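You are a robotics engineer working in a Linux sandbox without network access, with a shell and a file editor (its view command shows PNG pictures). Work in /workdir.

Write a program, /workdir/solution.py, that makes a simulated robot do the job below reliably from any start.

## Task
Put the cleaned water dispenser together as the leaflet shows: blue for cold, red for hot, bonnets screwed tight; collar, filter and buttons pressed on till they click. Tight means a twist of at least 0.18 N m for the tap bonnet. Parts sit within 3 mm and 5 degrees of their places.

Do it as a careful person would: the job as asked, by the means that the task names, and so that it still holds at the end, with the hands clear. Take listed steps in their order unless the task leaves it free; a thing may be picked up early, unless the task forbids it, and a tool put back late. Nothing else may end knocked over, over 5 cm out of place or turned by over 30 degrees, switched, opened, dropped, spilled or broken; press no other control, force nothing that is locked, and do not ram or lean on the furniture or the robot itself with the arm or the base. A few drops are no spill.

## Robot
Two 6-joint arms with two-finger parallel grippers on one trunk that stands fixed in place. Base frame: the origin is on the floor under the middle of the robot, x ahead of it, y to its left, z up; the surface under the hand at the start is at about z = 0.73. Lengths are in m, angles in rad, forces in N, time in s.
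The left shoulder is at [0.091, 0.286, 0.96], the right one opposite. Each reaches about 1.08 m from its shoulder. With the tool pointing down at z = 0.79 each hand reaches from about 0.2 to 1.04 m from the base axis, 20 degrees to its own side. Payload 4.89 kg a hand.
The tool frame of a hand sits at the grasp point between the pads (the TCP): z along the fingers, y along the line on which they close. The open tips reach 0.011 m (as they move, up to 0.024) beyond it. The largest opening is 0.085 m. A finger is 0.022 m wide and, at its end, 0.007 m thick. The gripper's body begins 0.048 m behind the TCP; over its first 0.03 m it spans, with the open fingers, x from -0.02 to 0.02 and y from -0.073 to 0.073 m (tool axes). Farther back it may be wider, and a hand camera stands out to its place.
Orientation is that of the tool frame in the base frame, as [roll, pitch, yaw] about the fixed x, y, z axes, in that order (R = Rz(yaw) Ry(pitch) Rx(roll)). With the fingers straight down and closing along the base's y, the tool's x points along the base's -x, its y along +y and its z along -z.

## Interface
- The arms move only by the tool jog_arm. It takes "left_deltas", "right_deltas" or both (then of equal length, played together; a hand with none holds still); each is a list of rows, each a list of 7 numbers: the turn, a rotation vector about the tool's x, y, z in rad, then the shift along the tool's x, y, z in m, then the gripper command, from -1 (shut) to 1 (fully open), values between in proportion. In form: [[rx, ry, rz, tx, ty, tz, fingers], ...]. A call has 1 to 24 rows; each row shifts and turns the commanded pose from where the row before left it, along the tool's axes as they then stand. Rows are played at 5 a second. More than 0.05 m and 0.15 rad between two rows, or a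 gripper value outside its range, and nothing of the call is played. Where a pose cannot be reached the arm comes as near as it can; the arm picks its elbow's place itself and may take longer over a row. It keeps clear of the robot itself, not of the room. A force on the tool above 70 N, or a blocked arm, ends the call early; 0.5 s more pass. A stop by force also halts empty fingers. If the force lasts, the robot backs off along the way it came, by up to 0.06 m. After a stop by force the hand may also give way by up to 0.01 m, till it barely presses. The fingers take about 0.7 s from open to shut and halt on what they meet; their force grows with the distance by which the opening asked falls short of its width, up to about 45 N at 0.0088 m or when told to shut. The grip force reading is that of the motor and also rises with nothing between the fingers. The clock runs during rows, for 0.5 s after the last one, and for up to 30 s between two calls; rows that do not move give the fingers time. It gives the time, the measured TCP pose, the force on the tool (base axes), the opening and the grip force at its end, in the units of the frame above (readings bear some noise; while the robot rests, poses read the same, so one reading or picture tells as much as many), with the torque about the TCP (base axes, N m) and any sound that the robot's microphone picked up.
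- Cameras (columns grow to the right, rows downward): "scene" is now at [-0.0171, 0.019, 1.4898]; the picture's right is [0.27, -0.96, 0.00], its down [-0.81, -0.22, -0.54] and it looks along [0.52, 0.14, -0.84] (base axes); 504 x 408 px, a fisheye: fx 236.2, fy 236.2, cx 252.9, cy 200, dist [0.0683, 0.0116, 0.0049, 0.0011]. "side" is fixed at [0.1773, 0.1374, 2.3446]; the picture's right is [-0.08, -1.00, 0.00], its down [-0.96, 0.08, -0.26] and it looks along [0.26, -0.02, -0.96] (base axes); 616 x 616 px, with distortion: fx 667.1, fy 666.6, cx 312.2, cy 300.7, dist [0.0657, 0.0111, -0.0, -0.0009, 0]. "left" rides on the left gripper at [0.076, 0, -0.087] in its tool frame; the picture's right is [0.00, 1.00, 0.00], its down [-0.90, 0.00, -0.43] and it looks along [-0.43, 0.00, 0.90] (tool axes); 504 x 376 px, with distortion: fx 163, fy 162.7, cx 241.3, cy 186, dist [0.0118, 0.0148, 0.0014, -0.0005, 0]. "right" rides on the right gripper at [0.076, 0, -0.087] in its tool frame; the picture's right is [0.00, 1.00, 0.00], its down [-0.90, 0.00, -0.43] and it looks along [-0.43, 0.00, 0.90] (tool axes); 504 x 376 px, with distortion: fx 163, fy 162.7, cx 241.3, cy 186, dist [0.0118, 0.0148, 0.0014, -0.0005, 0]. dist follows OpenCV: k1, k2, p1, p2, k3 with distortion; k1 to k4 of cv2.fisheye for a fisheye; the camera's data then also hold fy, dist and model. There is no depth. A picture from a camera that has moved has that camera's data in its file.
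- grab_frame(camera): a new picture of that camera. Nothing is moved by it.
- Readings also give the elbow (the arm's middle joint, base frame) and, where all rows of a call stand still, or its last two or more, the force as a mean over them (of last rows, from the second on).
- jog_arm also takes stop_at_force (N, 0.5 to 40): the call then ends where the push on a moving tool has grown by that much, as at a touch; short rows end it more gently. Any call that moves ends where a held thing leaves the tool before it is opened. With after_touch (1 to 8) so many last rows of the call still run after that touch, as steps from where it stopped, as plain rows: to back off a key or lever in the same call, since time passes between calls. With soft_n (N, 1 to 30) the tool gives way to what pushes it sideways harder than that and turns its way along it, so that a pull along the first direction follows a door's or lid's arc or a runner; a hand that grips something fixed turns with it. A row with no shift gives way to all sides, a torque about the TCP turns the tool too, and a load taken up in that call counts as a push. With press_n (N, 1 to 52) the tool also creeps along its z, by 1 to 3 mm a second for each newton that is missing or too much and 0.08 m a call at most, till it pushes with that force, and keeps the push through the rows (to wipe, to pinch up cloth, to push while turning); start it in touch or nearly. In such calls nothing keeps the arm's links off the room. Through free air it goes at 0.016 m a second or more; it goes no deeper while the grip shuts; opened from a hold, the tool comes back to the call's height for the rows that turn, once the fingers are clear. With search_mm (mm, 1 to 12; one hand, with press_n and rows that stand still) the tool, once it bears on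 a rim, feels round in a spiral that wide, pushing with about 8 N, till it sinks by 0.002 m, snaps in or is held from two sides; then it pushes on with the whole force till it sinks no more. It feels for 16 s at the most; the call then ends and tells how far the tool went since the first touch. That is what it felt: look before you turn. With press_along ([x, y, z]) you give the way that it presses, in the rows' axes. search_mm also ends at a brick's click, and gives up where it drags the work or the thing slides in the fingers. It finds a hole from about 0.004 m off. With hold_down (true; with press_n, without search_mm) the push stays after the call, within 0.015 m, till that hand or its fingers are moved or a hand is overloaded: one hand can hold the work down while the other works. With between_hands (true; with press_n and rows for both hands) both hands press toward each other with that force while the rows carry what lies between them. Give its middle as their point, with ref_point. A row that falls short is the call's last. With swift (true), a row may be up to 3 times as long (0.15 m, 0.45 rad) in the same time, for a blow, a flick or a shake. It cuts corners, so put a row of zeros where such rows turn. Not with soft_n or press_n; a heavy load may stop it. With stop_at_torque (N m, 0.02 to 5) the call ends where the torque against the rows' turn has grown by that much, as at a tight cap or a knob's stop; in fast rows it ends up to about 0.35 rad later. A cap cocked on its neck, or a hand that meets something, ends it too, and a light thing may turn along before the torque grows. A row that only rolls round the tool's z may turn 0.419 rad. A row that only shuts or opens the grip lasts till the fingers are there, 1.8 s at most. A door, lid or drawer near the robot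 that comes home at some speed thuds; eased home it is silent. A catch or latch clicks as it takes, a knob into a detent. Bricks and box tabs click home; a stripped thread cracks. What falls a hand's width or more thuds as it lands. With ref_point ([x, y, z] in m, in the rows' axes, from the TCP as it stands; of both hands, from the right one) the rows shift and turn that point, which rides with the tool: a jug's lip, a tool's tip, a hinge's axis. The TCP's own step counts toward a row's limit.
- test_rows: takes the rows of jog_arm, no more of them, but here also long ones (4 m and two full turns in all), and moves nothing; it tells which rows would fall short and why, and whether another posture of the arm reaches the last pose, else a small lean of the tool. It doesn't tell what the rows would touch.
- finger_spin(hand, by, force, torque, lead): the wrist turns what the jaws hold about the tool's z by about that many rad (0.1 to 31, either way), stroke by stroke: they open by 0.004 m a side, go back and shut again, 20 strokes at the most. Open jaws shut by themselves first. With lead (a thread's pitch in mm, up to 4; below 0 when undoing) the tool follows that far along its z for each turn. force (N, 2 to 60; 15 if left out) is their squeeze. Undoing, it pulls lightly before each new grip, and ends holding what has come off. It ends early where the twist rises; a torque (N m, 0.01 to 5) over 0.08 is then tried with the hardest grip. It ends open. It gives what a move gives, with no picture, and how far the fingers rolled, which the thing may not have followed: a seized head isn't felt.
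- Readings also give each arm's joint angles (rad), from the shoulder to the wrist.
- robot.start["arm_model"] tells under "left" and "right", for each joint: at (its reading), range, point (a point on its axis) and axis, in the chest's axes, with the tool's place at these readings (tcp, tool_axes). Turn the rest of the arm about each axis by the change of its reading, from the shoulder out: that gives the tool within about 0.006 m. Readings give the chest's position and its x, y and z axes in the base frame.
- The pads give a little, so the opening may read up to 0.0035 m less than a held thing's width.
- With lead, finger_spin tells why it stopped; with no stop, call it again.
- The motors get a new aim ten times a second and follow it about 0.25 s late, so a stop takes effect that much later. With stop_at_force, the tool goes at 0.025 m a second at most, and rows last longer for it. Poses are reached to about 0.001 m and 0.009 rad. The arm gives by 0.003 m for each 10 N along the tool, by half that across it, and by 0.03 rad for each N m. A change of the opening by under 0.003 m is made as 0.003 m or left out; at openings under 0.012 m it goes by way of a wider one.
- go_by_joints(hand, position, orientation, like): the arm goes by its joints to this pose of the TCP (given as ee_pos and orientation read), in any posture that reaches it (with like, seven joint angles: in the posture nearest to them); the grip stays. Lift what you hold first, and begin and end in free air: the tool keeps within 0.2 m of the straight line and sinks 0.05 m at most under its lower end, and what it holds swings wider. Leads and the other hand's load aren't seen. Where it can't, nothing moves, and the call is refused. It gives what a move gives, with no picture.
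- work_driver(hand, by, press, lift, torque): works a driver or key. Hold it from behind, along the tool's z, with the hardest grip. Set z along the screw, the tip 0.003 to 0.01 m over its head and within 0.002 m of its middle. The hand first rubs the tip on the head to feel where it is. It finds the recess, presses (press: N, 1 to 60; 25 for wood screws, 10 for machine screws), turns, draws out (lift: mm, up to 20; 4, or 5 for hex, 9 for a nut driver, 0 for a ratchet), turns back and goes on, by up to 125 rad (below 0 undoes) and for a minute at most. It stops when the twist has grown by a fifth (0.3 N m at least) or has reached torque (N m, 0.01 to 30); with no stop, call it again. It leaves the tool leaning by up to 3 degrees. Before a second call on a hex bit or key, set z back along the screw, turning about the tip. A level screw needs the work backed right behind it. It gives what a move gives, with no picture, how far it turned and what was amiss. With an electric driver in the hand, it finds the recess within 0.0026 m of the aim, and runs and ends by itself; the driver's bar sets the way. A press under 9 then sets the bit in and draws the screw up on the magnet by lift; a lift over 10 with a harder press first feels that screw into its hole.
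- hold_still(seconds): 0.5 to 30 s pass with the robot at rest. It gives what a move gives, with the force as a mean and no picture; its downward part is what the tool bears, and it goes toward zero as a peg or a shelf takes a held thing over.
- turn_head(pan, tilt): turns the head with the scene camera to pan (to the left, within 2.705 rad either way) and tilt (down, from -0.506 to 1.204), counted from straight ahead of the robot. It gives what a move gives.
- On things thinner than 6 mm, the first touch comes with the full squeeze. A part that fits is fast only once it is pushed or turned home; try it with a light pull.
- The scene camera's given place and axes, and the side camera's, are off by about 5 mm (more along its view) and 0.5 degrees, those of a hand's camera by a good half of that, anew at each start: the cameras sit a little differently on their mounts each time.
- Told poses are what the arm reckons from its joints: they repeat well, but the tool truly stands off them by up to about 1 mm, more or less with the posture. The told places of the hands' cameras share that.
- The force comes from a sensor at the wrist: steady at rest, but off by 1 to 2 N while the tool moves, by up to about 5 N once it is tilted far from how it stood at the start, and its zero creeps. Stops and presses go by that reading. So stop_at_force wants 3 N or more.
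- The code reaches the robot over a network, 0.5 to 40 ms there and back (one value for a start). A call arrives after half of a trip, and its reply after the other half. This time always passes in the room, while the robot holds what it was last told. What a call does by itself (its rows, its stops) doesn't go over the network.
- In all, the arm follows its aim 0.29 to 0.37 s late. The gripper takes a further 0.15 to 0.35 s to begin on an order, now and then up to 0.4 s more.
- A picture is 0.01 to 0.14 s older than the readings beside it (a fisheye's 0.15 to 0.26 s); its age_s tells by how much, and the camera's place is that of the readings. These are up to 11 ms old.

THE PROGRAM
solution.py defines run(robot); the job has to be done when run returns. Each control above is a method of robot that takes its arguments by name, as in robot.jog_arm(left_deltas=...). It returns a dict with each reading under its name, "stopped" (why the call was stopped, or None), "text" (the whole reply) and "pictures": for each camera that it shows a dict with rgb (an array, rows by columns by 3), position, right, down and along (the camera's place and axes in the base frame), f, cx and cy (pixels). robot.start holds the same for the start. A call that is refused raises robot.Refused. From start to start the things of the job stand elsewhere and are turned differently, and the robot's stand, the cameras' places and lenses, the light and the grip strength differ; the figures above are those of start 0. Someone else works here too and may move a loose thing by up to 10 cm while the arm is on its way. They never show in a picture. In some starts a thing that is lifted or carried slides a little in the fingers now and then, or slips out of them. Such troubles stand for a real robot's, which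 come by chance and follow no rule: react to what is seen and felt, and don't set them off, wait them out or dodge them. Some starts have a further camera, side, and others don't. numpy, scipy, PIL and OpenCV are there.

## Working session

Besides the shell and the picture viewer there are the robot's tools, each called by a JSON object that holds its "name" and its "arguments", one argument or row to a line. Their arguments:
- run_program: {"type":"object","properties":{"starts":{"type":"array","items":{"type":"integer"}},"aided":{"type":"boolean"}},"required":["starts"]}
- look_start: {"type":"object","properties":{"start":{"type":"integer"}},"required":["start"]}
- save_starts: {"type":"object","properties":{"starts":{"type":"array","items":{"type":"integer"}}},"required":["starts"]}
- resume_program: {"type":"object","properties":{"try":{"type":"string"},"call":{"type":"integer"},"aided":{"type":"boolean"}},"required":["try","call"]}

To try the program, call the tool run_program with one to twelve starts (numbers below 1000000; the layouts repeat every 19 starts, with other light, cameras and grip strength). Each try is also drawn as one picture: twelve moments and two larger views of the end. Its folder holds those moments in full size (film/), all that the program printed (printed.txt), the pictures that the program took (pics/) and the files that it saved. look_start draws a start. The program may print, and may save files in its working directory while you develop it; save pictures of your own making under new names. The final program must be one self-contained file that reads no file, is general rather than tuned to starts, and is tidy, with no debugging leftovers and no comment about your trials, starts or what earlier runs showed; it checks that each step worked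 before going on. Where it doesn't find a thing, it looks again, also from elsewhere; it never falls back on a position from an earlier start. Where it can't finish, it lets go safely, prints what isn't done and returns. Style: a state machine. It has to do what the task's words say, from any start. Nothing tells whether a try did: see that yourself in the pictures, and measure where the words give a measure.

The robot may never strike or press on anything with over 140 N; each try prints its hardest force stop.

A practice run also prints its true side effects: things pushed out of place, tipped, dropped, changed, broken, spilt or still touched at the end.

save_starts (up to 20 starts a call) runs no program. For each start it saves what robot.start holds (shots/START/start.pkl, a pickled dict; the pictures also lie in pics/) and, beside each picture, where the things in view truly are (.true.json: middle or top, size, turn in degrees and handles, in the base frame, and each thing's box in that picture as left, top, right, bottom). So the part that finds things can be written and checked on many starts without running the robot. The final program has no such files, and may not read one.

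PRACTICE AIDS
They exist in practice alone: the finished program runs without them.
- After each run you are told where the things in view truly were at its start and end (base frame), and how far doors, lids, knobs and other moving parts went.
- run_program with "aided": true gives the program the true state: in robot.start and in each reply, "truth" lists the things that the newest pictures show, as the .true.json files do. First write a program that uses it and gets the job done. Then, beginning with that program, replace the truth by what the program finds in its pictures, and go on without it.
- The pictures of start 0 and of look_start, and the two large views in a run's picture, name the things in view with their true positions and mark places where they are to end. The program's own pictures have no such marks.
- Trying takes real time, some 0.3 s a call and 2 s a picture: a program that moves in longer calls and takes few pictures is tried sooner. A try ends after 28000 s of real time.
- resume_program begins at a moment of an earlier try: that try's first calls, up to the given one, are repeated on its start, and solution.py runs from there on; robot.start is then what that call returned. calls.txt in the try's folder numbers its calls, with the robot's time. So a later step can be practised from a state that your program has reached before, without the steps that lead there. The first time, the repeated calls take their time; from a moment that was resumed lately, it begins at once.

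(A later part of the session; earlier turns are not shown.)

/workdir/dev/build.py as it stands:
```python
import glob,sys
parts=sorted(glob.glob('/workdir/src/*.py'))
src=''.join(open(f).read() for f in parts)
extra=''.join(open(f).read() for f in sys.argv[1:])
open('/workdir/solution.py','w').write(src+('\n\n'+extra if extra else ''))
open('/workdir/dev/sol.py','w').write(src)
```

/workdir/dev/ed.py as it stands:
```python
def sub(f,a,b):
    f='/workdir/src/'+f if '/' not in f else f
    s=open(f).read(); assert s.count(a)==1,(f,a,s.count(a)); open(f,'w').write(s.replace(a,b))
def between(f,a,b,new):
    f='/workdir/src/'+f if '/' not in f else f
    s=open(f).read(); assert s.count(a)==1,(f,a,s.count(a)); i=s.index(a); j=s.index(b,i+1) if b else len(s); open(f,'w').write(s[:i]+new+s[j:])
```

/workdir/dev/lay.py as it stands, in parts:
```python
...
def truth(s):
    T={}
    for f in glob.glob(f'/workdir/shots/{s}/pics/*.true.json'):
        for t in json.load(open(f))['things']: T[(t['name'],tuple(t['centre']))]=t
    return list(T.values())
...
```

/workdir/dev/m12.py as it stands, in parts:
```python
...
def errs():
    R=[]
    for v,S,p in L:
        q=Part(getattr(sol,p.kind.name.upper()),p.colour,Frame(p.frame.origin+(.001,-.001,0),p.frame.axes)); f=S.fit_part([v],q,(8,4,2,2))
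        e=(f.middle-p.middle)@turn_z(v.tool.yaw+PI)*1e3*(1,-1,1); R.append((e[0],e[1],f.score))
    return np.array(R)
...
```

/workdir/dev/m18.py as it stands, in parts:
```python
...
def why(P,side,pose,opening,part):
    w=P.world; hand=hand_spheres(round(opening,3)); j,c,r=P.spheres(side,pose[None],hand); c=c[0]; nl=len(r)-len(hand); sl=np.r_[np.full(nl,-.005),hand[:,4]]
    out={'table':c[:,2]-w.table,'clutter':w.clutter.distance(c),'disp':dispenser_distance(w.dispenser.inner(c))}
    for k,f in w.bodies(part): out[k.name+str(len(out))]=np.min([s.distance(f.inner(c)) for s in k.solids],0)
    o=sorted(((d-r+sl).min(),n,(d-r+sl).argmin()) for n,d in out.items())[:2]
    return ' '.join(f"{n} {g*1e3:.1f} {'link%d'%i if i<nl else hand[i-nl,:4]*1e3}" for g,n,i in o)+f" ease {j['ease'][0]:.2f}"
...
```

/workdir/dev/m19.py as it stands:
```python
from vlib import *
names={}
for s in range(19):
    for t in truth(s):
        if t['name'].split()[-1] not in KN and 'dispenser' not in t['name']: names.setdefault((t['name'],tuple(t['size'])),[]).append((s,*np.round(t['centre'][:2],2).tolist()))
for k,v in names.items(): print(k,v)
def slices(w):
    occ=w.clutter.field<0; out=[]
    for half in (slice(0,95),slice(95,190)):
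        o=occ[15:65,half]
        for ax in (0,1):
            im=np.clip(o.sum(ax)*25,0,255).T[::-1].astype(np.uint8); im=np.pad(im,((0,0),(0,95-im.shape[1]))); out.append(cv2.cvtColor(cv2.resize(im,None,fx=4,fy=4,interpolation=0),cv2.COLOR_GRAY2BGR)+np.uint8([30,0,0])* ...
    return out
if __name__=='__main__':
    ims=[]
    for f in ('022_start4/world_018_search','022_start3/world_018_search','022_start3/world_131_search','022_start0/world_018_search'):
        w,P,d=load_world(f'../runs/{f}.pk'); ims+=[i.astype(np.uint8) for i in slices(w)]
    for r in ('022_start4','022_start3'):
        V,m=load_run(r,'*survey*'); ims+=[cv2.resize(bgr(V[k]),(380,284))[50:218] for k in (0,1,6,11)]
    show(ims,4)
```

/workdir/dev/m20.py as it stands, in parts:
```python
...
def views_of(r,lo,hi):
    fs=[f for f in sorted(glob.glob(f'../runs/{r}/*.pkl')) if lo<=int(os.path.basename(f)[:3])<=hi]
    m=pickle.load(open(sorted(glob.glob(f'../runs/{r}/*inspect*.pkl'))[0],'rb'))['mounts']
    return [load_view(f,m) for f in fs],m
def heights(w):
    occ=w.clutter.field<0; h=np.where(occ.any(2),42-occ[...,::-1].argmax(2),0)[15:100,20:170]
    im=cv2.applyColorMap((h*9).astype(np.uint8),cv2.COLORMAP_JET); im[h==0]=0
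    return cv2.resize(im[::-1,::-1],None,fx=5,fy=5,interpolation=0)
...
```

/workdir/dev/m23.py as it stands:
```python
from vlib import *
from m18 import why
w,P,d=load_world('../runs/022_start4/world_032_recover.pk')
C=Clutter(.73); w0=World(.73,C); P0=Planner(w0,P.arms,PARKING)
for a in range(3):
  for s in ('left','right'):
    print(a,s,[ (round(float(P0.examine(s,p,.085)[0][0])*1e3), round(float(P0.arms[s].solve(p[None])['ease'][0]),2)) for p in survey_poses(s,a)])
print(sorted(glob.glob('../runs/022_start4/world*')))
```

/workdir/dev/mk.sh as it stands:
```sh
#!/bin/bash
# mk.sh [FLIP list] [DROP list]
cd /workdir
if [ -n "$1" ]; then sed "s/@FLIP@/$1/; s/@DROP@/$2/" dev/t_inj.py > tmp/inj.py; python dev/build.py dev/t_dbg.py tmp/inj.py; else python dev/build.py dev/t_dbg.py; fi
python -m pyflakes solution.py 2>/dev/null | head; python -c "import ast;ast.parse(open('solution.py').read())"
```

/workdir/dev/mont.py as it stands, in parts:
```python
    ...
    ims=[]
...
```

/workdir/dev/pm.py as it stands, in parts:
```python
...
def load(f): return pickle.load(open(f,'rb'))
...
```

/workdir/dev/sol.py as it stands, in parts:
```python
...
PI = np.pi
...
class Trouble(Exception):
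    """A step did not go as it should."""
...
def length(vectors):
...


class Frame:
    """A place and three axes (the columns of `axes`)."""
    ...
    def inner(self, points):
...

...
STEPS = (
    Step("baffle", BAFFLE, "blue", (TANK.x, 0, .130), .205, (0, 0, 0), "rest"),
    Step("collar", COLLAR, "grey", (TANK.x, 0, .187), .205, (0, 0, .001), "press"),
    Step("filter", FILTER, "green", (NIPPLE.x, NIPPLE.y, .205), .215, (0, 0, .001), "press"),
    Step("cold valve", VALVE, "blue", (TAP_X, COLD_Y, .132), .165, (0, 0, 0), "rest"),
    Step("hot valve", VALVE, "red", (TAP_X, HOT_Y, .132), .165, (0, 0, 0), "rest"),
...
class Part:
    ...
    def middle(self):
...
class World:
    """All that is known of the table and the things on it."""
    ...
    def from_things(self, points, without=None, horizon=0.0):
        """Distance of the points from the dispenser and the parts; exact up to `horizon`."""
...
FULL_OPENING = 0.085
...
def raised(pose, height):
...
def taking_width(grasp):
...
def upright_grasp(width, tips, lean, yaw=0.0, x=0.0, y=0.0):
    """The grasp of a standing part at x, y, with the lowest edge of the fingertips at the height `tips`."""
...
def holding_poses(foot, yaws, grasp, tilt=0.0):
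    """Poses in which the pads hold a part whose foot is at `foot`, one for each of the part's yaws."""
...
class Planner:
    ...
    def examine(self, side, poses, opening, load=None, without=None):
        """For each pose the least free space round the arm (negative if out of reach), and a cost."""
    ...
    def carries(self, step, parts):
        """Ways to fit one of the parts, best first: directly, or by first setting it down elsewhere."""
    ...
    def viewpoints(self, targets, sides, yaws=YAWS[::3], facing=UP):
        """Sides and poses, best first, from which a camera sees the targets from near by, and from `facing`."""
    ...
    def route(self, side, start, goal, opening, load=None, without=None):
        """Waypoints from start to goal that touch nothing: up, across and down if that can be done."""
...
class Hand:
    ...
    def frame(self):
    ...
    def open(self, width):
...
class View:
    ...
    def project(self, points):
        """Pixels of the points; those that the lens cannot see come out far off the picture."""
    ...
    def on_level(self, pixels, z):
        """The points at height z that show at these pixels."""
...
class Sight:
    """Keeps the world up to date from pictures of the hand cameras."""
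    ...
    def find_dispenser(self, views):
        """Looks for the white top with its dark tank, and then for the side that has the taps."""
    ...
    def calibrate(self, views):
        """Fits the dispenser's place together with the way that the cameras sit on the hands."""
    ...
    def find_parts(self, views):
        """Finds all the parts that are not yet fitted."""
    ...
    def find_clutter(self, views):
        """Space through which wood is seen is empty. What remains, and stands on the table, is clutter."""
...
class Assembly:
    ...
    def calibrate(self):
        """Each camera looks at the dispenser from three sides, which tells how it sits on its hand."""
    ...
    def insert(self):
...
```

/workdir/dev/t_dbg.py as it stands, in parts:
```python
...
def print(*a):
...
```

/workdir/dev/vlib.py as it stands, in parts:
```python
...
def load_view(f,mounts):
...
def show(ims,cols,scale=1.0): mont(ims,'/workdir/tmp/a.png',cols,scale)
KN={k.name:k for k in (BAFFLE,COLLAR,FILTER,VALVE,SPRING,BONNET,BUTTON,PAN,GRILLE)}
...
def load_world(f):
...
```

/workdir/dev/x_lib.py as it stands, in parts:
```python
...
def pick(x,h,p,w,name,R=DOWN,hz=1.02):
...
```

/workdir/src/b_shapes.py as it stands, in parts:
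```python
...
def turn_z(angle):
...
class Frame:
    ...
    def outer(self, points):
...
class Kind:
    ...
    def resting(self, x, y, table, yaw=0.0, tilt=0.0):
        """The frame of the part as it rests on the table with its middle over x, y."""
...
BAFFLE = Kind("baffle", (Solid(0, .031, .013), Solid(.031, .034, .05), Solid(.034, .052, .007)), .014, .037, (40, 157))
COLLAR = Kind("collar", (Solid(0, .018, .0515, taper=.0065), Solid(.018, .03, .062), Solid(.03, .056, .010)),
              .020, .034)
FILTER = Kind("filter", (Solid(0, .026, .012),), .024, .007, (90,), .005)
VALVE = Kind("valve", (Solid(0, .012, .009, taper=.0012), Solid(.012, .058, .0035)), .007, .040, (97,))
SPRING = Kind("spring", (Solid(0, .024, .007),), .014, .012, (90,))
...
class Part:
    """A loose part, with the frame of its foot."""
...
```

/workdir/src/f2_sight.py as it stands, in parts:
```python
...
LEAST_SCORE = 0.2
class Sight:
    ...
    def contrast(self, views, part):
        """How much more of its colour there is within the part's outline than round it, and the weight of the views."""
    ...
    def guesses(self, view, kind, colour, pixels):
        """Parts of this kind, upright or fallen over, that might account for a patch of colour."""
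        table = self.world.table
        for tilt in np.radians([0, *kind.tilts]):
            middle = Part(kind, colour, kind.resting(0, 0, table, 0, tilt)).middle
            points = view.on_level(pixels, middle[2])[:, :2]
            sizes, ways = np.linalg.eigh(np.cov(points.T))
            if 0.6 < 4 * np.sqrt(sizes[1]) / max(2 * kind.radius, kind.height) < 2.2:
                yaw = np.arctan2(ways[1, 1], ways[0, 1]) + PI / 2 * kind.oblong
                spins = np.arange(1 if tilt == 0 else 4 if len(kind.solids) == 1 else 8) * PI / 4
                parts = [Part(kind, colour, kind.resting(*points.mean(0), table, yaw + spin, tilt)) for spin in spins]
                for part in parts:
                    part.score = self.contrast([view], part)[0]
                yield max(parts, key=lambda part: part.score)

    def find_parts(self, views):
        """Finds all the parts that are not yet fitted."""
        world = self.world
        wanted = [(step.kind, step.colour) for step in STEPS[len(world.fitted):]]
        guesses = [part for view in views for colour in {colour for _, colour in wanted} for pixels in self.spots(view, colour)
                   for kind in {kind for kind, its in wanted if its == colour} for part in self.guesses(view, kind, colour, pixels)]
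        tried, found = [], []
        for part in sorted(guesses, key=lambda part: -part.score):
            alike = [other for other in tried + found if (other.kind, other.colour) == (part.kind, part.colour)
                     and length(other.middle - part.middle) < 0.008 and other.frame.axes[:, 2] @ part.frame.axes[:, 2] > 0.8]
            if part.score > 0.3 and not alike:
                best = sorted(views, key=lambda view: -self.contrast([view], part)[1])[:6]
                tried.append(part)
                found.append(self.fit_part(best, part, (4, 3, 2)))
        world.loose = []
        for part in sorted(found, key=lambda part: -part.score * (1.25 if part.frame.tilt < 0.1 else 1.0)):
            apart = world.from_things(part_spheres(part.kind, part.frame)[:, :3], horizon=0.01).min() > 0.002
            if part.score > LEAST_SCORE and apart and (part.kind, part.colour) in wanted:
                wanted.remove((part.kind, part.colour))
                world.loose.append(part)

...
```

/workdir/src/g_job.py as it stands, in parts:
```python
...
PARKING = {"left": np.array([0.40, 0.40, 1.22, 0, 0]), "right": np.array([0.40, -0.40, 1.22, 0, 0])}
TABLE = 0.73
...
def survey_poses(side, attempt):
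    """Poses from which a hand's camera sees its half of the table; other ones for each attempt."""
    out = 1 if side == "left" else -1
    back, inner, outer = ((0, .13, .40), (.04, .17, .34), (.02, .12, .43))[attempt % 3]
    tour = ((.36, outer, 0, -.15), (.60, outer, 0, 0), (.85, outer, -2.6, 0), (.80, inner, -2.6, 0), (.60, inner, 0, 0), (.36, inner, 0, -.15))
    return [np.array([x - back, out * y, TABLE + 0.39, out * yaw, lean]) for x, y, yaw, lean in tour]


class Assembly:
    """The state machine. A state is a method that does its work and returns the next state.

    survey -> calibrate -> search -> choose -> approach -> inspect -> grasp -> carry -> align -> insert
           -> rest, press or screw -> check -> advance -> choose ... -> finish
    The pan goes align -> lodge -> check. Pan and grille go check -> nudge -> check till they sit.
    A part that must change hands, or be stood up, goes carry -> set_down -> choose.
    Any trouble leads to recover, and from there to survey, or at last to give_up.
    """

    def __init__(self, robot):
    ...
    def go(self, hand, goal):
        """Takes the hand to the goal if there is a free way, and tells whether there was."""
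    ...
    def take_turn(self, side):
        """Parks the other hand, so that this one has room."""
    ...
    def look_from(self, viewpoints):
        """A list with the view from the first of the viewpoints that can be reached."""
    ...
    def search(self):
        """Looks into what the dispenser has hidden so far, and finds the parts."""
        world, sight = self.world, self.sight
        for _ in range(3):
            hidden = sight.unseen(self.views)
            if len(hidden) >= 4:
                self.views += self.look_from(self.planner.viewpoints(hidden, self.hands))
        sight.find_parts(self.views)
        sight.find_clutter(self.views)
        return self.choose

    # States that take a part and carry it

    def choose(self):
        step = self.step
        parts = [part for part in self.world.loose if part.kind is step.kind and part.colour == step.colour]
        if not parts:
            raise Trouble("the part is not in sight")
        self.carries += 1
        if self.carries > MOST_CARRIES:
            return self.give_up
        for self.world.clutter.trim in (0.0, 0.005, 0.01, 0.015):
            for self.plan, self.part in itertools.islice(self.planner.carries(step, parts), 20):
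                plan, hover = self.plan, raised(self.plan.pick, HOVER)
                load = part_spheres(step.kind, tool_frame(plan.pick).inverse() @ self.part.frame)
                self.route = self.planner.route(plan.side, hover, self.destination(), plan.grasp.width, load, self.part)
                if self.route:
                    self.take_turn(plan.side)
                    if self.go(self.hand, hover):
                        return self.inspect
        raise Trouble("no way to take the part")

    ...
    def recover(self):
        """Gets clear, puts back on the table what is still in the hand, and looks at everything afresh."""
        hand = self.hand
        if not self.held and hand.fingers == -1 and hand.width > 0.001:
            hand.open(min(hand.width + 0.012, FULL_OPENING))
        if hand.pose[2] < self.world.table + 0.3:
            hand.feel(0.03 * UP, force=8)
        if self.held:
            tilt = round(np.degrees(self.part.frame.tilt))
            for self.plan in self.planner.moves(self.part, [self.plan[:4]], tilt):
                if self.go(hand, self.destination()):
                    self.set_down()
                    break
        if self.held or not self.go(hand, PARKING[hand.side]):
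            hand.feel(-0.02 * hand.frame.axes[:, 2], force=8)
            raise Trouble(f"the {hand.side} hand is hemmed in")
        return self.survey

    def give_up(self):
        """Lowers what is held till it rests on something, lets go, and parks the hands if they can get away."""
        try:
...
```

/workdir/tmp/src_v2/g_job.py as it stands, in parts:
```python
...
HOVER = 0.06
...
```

View /workdir/tmp/a.png

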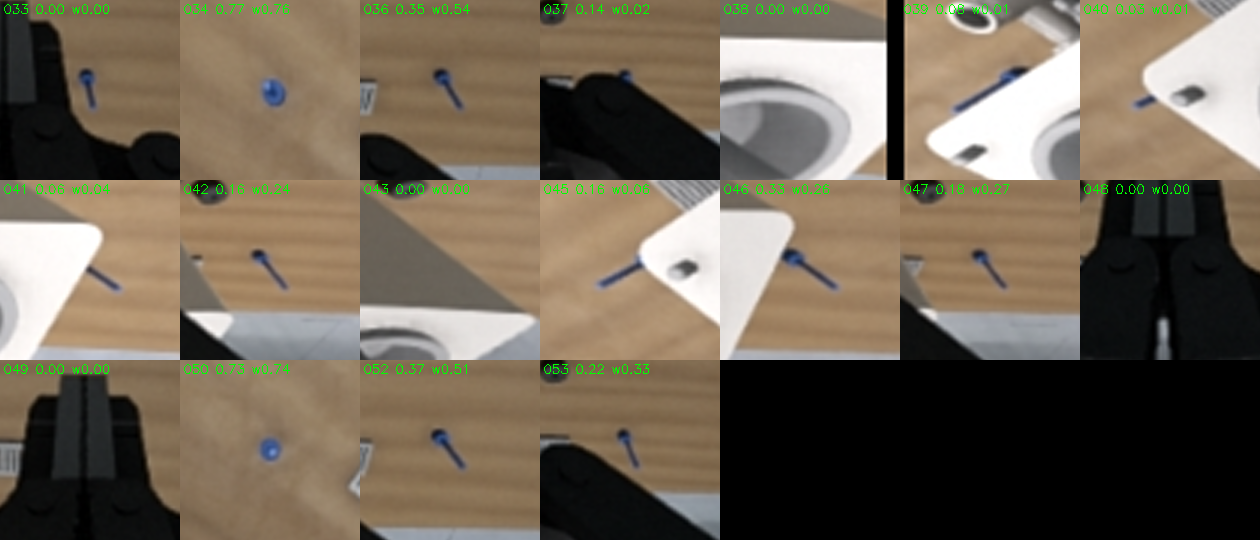

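```bash
cd /workdir; for r in runs/019_start1 runs/020_start10 runs/021_start0 runs/022_start3; do echo $r; ls $r | grep pkl | head -24 | tr '\n' ' '; echo; done; cat dev/m20.py; cat dev/lay.py | head -30
```

```text
runs/019_start1
001_survey.pkl 002_survey.pkl 003_survey.pkl 004_survey.pkl 005_survey.pkl 006_survey.pkl 007_survey.pkl 008_survey.pkl 009_look_baffle.pkl 010_look_baffle.pkl 011_shut_baffle.pkl 012_lifted_baffle.pkl 013_carried_baffle.pkl 014_aligned_baffle.pkl 015_down_baffle.pkl 016_done_baffle.pkl 017_look_collar.pkl 018_look_collar.pkl 019_shut_collar.pkl 020_lifted_collar.pkl 021_carried_collar.pkl 022_aligned_collar.pkl 023_down_collar.pkl 024_ontop_collar.pkl 
runs/020_start10
001_survey_left.pkl 002_survey_left.pkl 003_survey_left.pkl 004_survey_left.pkl 005_survey_left.pkl 006_survey_left.pkl 007_survey_right.pkl 008_survey_right.pkl 009_survey_right.pkl 010_survey_right.pkl 011_survey_right.pkl 012_survey_right.pkl 013_calib_right.pkl 014_calib_right.pkl 015_calib_right.pkl 016_calib_right.pkl 017_calib_right.pkl 018_calib_left.pkl 019_calib_left.pkl 020_calib_left.pkl 021_calib_left.pkl 022_calib_left.pkl 
runs/021_start0
001_survey_baffle.pkl 002_survey_baffle.pkl 003_survey_baffle.pkl 004_survey_baffle.pkl 005_survey_baffle.pkl 006_survey_baffle.pkl 007_survey_baffle.pkl 008_survey_baffle.pkl 009_survey_baffle.pkl 010_survey_baffle.pkl 011_survey_baffle.pkl 012_survey_baffle.pkl 013_calibrate_baffle.pkl 014_calibrate_baffle.pkl 015_calibrate_baffle.pkl 016_calibrate_baffle.pkl 017_calibrate_baffle.pkl 018_calibrate_baffle.pkl 019_grasp_baffle.pkl 020_grasp_baffle.pkl 021_held_baffle.pkl 022_align_baffle.pkl 023_aligned_baffle.pkl 024_done_baffle.pkl 
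runs/022_start3
001_survey_baffle.pkl 002_survey_baffle.pkl 003_survey_baffle.pkl 004_survey_baffle.pkl 005_survey_baffle.pkl 006_survey_baffle.pkl 007_survey_baffle.pkl 008_survey_baffle.pkl 009_survey_baffle.pkl 010_survey_baffle.pkl 011_survey_baffle.pkl 012_survey_baffle.pkl 013_calibrate_baffle.pkl 014_calibrate_baffle.pkl 015_calibrate_baffle.pkl 016_calibrate_baffle.pkl 017_calibrate_baffle.pkl 018_calibrate_baffle.pkl 019_inspect_baffle.pkl 020_grasp_baffle.pkl 021_held_baffle.pkl 022_align_baffle.pkl 023_aligned_baffle.pkl 024_done_baffle.pkl 
from m19 import *
import sol
def views_of(r,lo,hi):
    fs=[f for f in sorted(glob.glob(f'../runs/{r}/*.pkl')) if lo<=int(os.path.basename(f)[:3])<=hi]
    m=pickle.load(open(sorted(glob.glob(f'../runs/{r}/*inspect*.pkl'))[0],'rb'))['mounts']
    return [load_view(f,m) for f in fs],m
def heights(w):
    occ=w.clutter.field<0; h=np.where(occ.any(2),42-occ[...,::-1].argmax(2),0)[15:100,20:170]
    im=cv2.applyColorMap((h*9).astype(np.uint8),cv2.COLORMAP_JET); im[h==0]=0
    return cv2.resize(im[::-1,::-1],None,fx=5,fy=5,interpolation=0)
if __name__=='__main__':
  ims=[]
  for r,n in (('022_start4','018'),('022_start3','018'),('022_start0','018')):
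    w,P,d=load_world(f'../runs/{r}/world_{n}_search.pk'); V,m=views_of(r,1,18); S=Sight(w); S.mounts=m; ims.append(heights(w))
    t=time.time(); S.find_clutter(V); print(time.time()-t); ims.append(heights(w))
  show(ims,2)
import json,glob,pickle,numpy as np
def truth(s):
    T={}
    for f in glob.glob(f'/workdir/shots/{s}/pics/*.true.json'):
        for t in json.load(open(f))['things']: T[(t['name'],tuple(t['centre']))]=t
    return list(T.values())
if __name__=='__main__':
    for s in range(19):
        T=truth(s); st=pickle.load(open(f'/workdir/shots/{s}/start.pkl','rb'))
        g=lambda n:[(t['centre'][:2],t['yaw']) for t in T if n in t['name']]
        print(s,len(T),'z',set(t['foot_top_z'][0] for t in T),'D',g('dispenser'),'L',g('leaflet'),'pan',g('pan'),'gr',g('grille'),np.round(st['left_ee_pos'],2),np.round(st['right_ee_pos'],2))
```

```bash
cd /workdir/dev; cat > m25.py <<'E'
# find_parts regression: sets of views -> misses against the truth
from vlib import *
import sol
def sets():
    out=[]
    for r in sorted(glob.glob('../runs/020_*')):
        fs=sorted(glob.glob(r+'/*_survey_*.pkl')); out.append((r[8:],fs,sorted(glob.glob(r+'/*_calib_*.pkl')),None))
    for r in sorted(glob.glob('../runs/02[2-9]_*')+glob.glob('../runs/0[3-9]?_*')):
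        fs=sorted(glob.glob(r+'/*.pkl')); cur=[]
        for f in fs+['']:
            if any(k in f for k in('_survey_','_search_','_calibrate_')): cur.append(f)
            elif cur and f: out.append((r[8:]+'@'+os.path.basename(cur[0])[:3],cur,[],f)); cur=[]
    return out
def prepare(name,fs,extra,after):
    if after:
        d=pickle.load(open(after,'rb')); m=d['mounts']; w=World(.73,None); w.dispenser=Frame(*d['dispenser']); w.fitted=list(STEPS[:d['fitted']]); S=Sight(w); S.mounts=m
        return [load_view(f,m) for f in fs],w,S
    w=World(.73,None); S=Sight(w); V=[load_view(f,S.mounts) for f in fs]; S.find_dispenser(V); S.calibrate(V); S.calibrate(V+[load_view(f,S.mounts) for f in extra]); return V,w,S
def judge(V,w):
    T={(t['name'],tuple(t['centre'])):t for v in V for t in v.truth or () if t['name'].split()[-1] in KN}
    T=[t for t in T.values() if w.from_things(np.array([t['centre']]))[0]>-1 and not (t['centre'][2]>.8 or length(w.dispenser.inner(t['centre'])[:2]-(.145,0))<.03)]
    out=[]; errs=[]
    for t in T:
        c=[p for p in w.loose if p.kind.name==t['name'].split()[-1] and length(p.middle[:2]-t['centre'][:2])<.012]
        if not c: out.append('MISS '+t['name']+str(t['tilt']))
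        else:
            errs.append(length(c[0].middle[:2]-t['centre'][:2]))
            if abs(np.sin(c[0].frame.tilt)-np.sin(np.radians(t['tilt'])))>.2: out.append(f"TILT {t['name']} {t['tilt']} as {np.degrees(c[0].frame.tilt):.0f}")
    for p in w.loose:
        if not any(length(p.middle[:2]-t['centre'][:2])<.012 and p.kind.name==t['name'].split()[-1] for t in T): out.append(f'FALSE {p.kind.name} {p.score:.2f}')
    return f"n={len(w.loose)}/{13-len(w.fitted)} maxerr {max(errs,default=0)*1e3:.1f} minscore {min(p.score for p in w.loose):.2f} "+'; '.join(out)
if __name__=='__main__':
    L=[s for s in sets() if any(a in s[0] for a in sys.argv[1:] or [''])]
    if not sys.argv[1:]:
      r='../runs/022_start4'; fs=sorted(glob.glob(r+'/*.pkl')); n=lambda f:int(os.path.basename(f)[:3])
      for lo,hi in ((33,42),(43,53),(54,65),(66,75)): L.append((f'4@{lo}',[f for f in fs if lo<=n(f)<=hi],[],fs[60]))
    for s in L:
        V,w,S=prepare(*s); t=time.time(); S.find_parts(V); print(s[0],len(V),f'{time.time()-t:.0f}s',judge(V,w),flush=True)
E
python m25.py
```

```text
020_start10 12 6s n=13/13 maxerr 2.6 minscore 0.55 
020_start11 12 8s n=13/13 maxerr 2.6 minscore 0.51 
020_start2 12 4s n=13/13 maxerr 2.0 minscore 0.48 
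020_start3 12 7s n=13/13 maxerr 2.7 minscore 0.36 
020_start4 12 7s n=13/13 maxerr 3.0 minscore 0.38 
020_start5 12 8s n=13/13 maxerr 3.7 minscore 0.40 
020_start8 12 7s n=13/13 maxerr 2.2 minscore 0.43 
020_start9 12 7s n=13/13 maxerr 1.6 minscore 0.47 
022_start0@001 18 13s n=13/13 maxerr 2.0 minscore 0.47 
022_start3@001 18 11s n=13/13 maxerr 3.4 minscore 0.40 
022_start4@001 18 10s n=13/13 maxerr 2.7 minscore 0.46 
4@33 10 4s n=10/11 maxerr 2.7 minscore 0.43 MISS tap valve0
4@43 11 4s n=10/11 maxerr 2.4 minscore 0.41 MISS tap valve0
4@54 12 6s n=11/11 maxerr 3.1 minscore 0.39 
4@66 10 5s n=10/11 maxerr 2.5 minscore 0.35 MISS tap valve0
```

```bash
cd /workdir/dev; cat > /tmp/e2.py <<'E'
import sys; sys.path.insert(0,'/workdir/dev')
from ed import *
between('f2_sight.py','        table = self.world.table\n        for tilt in np.radians([0, *kind.tilts]):','    def find_parts(self, views):','''        def size(pixels):
            return 2 * cv2.minEnclosingCircle(pixels.astype(np.float32))[1] + 1

        table, corners = self.world.table, np.vstack([solid.corners for solid in kind.solids])
        for tilt in np.radians([0, *kind.tilts]):
            middle = Part(kind, colour, kind.resting(0, 0, table, 0, tilt)).middle
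            points = view.on_level(pixels, middle[2])[:, :2]
            longest = np.linalg.eigh(np.cov(points.T))[1][:, 1]
            yaw = np.arctan2(longest[1], longest[0]) + PI / 2 * kind.oblong
            centre = cv2.minEnclosingCircle(points.astype(np.float32))[0]
            spins = np.arange(1 if tilt == 0 else 4 if len(kind.solids) == 1 else 8) * PI / 4
            parts = [Part(kind, colour, kind.resting(*centre, table, yaw + spin, tilt)) for spin in spins]
            parts = [part for part in parts if 0.65 < size(pixels) / size(view.project(part.frame.outer(corners))) < 1.4]
            for part in parts:
                part.score = self.contrast([view], part)[0]
            yield from sorted(parts, key=lambda part: part.score)[-1:]

''')
sub('f2_sight.py','if part.score > 0.3 and not alike:','if part.score > LEAST_SCORE and not alike:')
E
python /tmp/e2.py; python build.py; python m25.py
```

```text
020_start10 12 10s n=13/13 maxerr 2.6 minscore 0.55 
020_start11 12 11s n=13/13 maxerr 2.6 minscore 0.51 
020_start2 12 7s n=13/13 maxerr 1.6 minscore 0.48 
020_start3 12 8s n=13/13 maxerr 2.6 minscore 0.36 
020_start4 12 9s n=13/13 maxerr 2.8 minscore 0.39 
020_start5 12 8s n=13/13 maxerr 3.7 minscore 0.40 
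020_start8 12 7s n=13/13 maxerr 2.2 minscore 0.43 
020_start9 12 8s n=13/13 maxerr 2.1 minscore 0.47 
022_start0@001 18 14s n=13/13 maxerr 2.1 minscore 0.47 
022_start3@001 18 12s n=13/13 maxerr 3.3 minscore 0.38 
022_start4@001 18 12s n=13/13 maxerr 2.7 minscore 0.46 
4@33 10 6s n=11/11 maxerr 2.8 minscore 0.43 
4@43 11 7s n=11/11 maxerr 2.4 minscore 0.39 
4@54 12 5s n=11/11 maxerr 3.0 minscore 0.39 
4@66 10 5s n=11/11 maxerr 2.6 minscore 0.35 
```

```bash
cd /workdir/dev; cat > /tmp/e3.py <<'E'
import sys; sys.path.insert(0,'/workdir/dev')
from ed import *
between('g_job.py','    back, inner, outer = ','\n\nclass Assembly:','''    near, far, inner, outer = ((.36, .85, .13, .40), (.40, .82, .18, .34), (.43, .78, .11, .37))[attempt % 3]
    tour = ((near, outer, 0, -.15), (far - .25, outer, 0, 0), (far, outer, -2.6, 0),
            (far - .05, inner, -2.6, 0), (far - .25, inner, 0, 0), (near, inner, 0, -.15))
    return [np.array([x, out * y, TABLE + 0.39, out * yaw, lean]) for x, y, yaw, lean in tour]
''')
sub('g_job.py','''        sight.find_parts(self.views)
        sight.find_clutter(self.views)
''','''        sight.find_parts(self.views)
        if len(world.loose) + len(world.fitted) < len(STEPS):
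            strip = np.mgrid[.12:.21:.04, -.12:.13:.06, .01:.02].reshape(3, -1).T
            for quarter in range(4):
                points = world.dispenser.outer(strip @ turn_z(quarter * PI / 2))
                self.views += self.look_from(self.planner.viewpoints(points, self.hands))
            sight.find_parts(self.views)
        sight.find_clutter(self.views)
''')
sub('g_job.py','''        """Looks into what the dispenser has hidden so far, and finds the parts."""''','''        """Looks into what the dispenser has hidden, and finds the parts; if one is missing, it looks all round it."""''')
sub('g_job.py','''            raise Trouble(f"the {hand.side} hand is hemmed in")
''','''            raise Trouble(f"the {hand.side} hand is hemmed in")
        self.take_turn(hand.side)
        for hand in self.hands.values():
            hand.open(FULL_OPENING)
''')
sub('g_job.py','''                    self.take_turn(plan.side)
                    if self.go(self.hand, hover):''','''                    self.take_turn(plan.side)
                    if self.hand.width > taking_width(plan.grasp) + 0.01:
                        self.hand.open(taking_width(plan.grasp))
                    if self.go(self.hand, hover):''')
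E
python /tmp/e3.py; python build.py; python m23.py | head -6; cat > m26.py <<'E'
from m20 import *
w,P,d=load_world('../runs/022_start4/world_018_search.pk'); V,m=views_of('022_start4',1,18); S=Sight(w); S.mounts=m; S.find_clutter(V)
w.fitted=list(STEPS[:5]); w.loose=[p for p in w.loose if p.kind not in(BAFFLE,COLLAR,FILTER,VALVE)]
part=max([p for p in w.loose if p.kind is SPRING],key=lambda p:p.middle[0])
for w.clutter.trim in (0,.005,.01,.015):
    t=time.time(); c=list(itertools.islice(P.carries(STEPS[5],[part]),3)); print(w.clutter.trim,round(time.time()-t,1),[(x.side,round(x.cost,1),np.degrees(x.pick[3:]),bool(x.spot)) for x,_ in c])
    for x,_ in c[:1]:
        t=time.time(); print('route',P.route(x.side,PARKING[x.side],raised(x.pick,HOVER),taking_width(x.grasp)) is not None, time.time()-t)
E
python m26.py
```

```text
0 left [(55, 0.11), (24, 0.7), (16, 0.26), (55, 0.29), (55, 0.7), (52, 0.67)]
0 right [(55, 0.11), (24, 0.7), (16, 0.25), (55, 0.29), (55, 0.7), (52, 0.67)]
1 left [(55, 0.34), (55, 0.7), (55, 0.33), (55, 0.55), (55, 0.7), (55, 0.65)]
1 right [(55, 0.34), (55, 0.7), (55, 0.33), (55, 0.55), (55, 0.7), (55, 0.65)]
2 left [(55, 0.44), (50, 0.7), (43, 0.28), (55, 0.65), (55, 0.7), (55, 0.7)]
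2 right [(55, 0.44), (50, 0.7), (43, 0.28), (55, 0.65), (55, 0.7), (55, 0.7)]
('leaflet', (0.42, 0.193, 0.265)) [(0, 0.9, 0.47), (1, 0.84, 0.39), (2, 0.8, 0.27), (3, 0.47, -0.34), (4, 0.48, -0.24), (5, 0.41, -0.43), (6, 0.88, 0.18), (7, 0.91, 0.31), (8, 0.85, 0.49), (9, 0.83, 0.48), (10, 0.84, 0.34), (13, 0.49, -0.24), (17, 0.9, 0.34)]
('pack of surface wipes', (0.215, 0.112, 0.053)) [(3, 0.4, 0.43), (10, 0.9, -0.53), (13, 0.4, 0.53)]
0 0.4 []
0.005 0.4 []
0.01 0.4 []
0.015 1.6 [('right', np.float64(4.1), array([ 30.93, -40.  ]), True), ('right', np.float64(4.2), array([ 30.93, -40.  ]), True), ('right', np.float64(4.2), array([ 30.93, -40.  ]), True)]
route True 0.1350104808807373
```

```bash
cd /workdir/dev; cat >> m26.py <<'E'
from m18 import why
w.clutter.trim=0; kind=SPRING; print(part.middle)
for side in ('right',):
  for lean in (20,25,30,35,40,45,50,55,-30,-35,-40,-45,-50):
    g=upright_grasp(kind.width,kind.tips,np.radians(lean)); Y=np.arange(72)*PI/36; poses=holding_poses(part.frame.origin,Y,g)
    F=np.array([P.examine(side,raised(poses,h),taking_width(g),None,part)[0] for h in (0,.013,.027,.04)]); i=F.min(0).argmax(); k=F[:,i].argmin()
    if F[k,i]>-.03: print(' ',side,lean,'yaw',i*5,F[:,i]*1e3,F.min(0)[i-2:i+3]*1e3,why(P,side,raised(poses[i],k*.0133),taking_width(g),part))
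im=heights(w); show([im],1)
E
python m26.py | tail -14; python - <<'E'
from lay import truth
for t in truth(4): print(t['name'],t['centre'],t.get('size'),t['yaw'])
E
```

```text
0.015 1.4 [('right', np.float64(4.1), array([ 30.93, -40.  ]), True), ('right', np.float64(4.2), array([ 30.93, -40.  ]), True), ('right', np.float64(4.2), array([ 30.93, -40.  ]), True)]
route True 0.13316631317138672
[ 1.   -0.05  0.74]
  right 30 yaw 205 [-12.72  -7.94  -2.99   1.57] [-1000.   -1000.     -12.72   -15.89   -19.53] clutter -12.7 link6 table 15.5 [-11.  -14.5  23.9   0. ] ease 0.05
  right 35 yaw 205 [-6.72 -1.37  4.24  9.37] [-1000.   -1000.      -6.72    -9.89   -13.28] clutter -6.7 link6 table 15.5 [-11.  -14.5  23.9   0. ] ease 0.04
  right 40 yaw 205 [-4.94  0.91  7.02 12.54] [-1000.   -1000.      -4.94    -8.3    -11.37] clutter -4.9 link6 table 15.5 [-11.  -14.5  23.9   0. ] ease 0.03
  right 45 yaw 205 [-6.82 -0.38  6.14 12.05] [-1000.   -1000.      -6.82    -9.92   -13.21] clutter -6.8 link15 table 15.4 [-11.  -14.5  23.9   0. ] ease 0.02
  right 50 yaw 205 [-11.82  -5.6    1.64   6.87] [-1000.   -1000.     -11.82   -14.64   -18.48] clutter -11.8 link15 button8 13.9 [ -7.   -25.62  -2.35   5.5 ] ease 0.01
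  right 55 yaw 210 [-22.27 -15.33  -7.99  -1.31] [-1000.   -1000.     -22.27   -26.64   -29.99] clutter -22.3 link6 button8 11.5 [ -7.   -25.62  -2.35   5.5 ] ease 0.06
  right -30 yaw 25 [-12.72  -7.94  -2.99   1.57] [-14.97 -12.91 -12.72 -15.89 -19.53] clutter -12.7 link6 table 15.5 [ 11.  -14.5  23.9   0. ] ease 0.37
  right -35 yaw 20 [-6.19  0.77  6.17 11.3 ] [-13.45  -9.57  -6.19  -6.72  -9.89] clutter -6.2 link15 table 15.5 [ 11.  -14.5  23.9   0. ] ease 0.48
  right -40 yaw 25 [-4.94  0.91  7.02 12.54] [-13.46  -7.84  -4.94  -8.3  -11.37] clutter -4.9 link6 table 15.5 [ 11.  -14.5  23.9   0. ] ease 0.56
  right -45 yaw 25 [-6.82 -0.38  6.14 12.05] [-19.75 -12.34  -6.82  -9.92 -13.21] clutter -6.8 link15 table 15.4 [ 11.  -14.5  23.9   0. ] ease 0.41
  right -50 yaw 25 [-11.82  -5.6    1.64   6.87] [-26.18 -18.77 -11.82 -14.64 -18.48] clutter -11.8 link15 table 13.6 [  82.   -6. -100.   24.] ease 0.27
tank baffle [0.774, -0.162, 0.756] [0.1, 0.1, 0.052] 42.0
tap valve [0.889, 0.44, 0.759] [0.018, 0.018, 0.058] 113.0
tap spring [0.637, 0.004, 0.742] [0.014, 0.014, 0.024] 97.0
tap valve [0.912, -0.16, 0.759] [0.018, 0.018, 0.058] -158.0
tap spring [0.995, -0.044, 0.742] [0.014, 0.014, 0.024] -156.0
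drip pan [0.834, -0.331, 0.742] [0.15, 0.058, 0.024] -175.0
drip grille [0.922, 0.292, 0.741] [0.141, 0.05, 0.023] 88.0
bottle collar [0.663, 0.491, 0.758] [0.124, 0.124, 0.056] -9.0
air filter [1.008, 0.142, 0.743] [0.024, 0.024, 0.026] 34.0
tap bonnet [0.709, 0.241, 0.74] [0.036, 0.036, 0.02] -129.0
tap button [0.948, -0.028, 0.738] [0.025, 0.024, 0.016] -170.0
tap bonnet [0.745, 0.31, 0.74] [0.036, 0.036, 0.02] -27.0
tap button [0.543, 0.285, 0.738] [0.025, 0.024, 0.016] -26.0
leaflet [0.484, -0.243, 0.863] [0.42, 0.193, 0.265] 85.0
desk water dispenser [0.83, 0.1, 0.837] [0.19, 0.28, 0.215] 90.0
```

View /workdir/runs/022_start4/film.png

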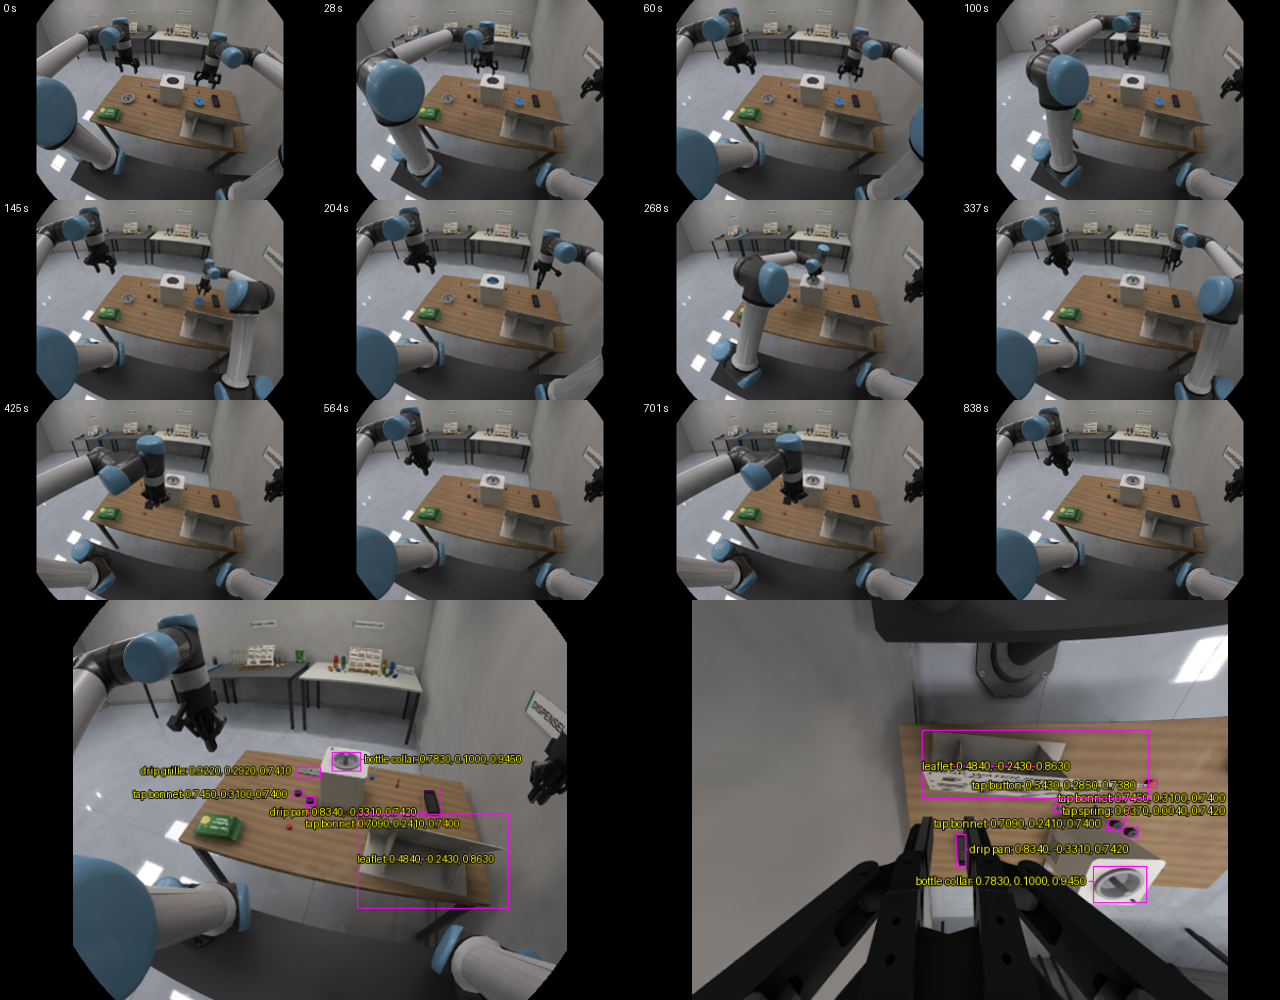

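```bash
cd /workdir; dev/mk.sh; df -h . | tail -1
```

```text
/dev/vda        252G  3.6G   78G   5% /
```

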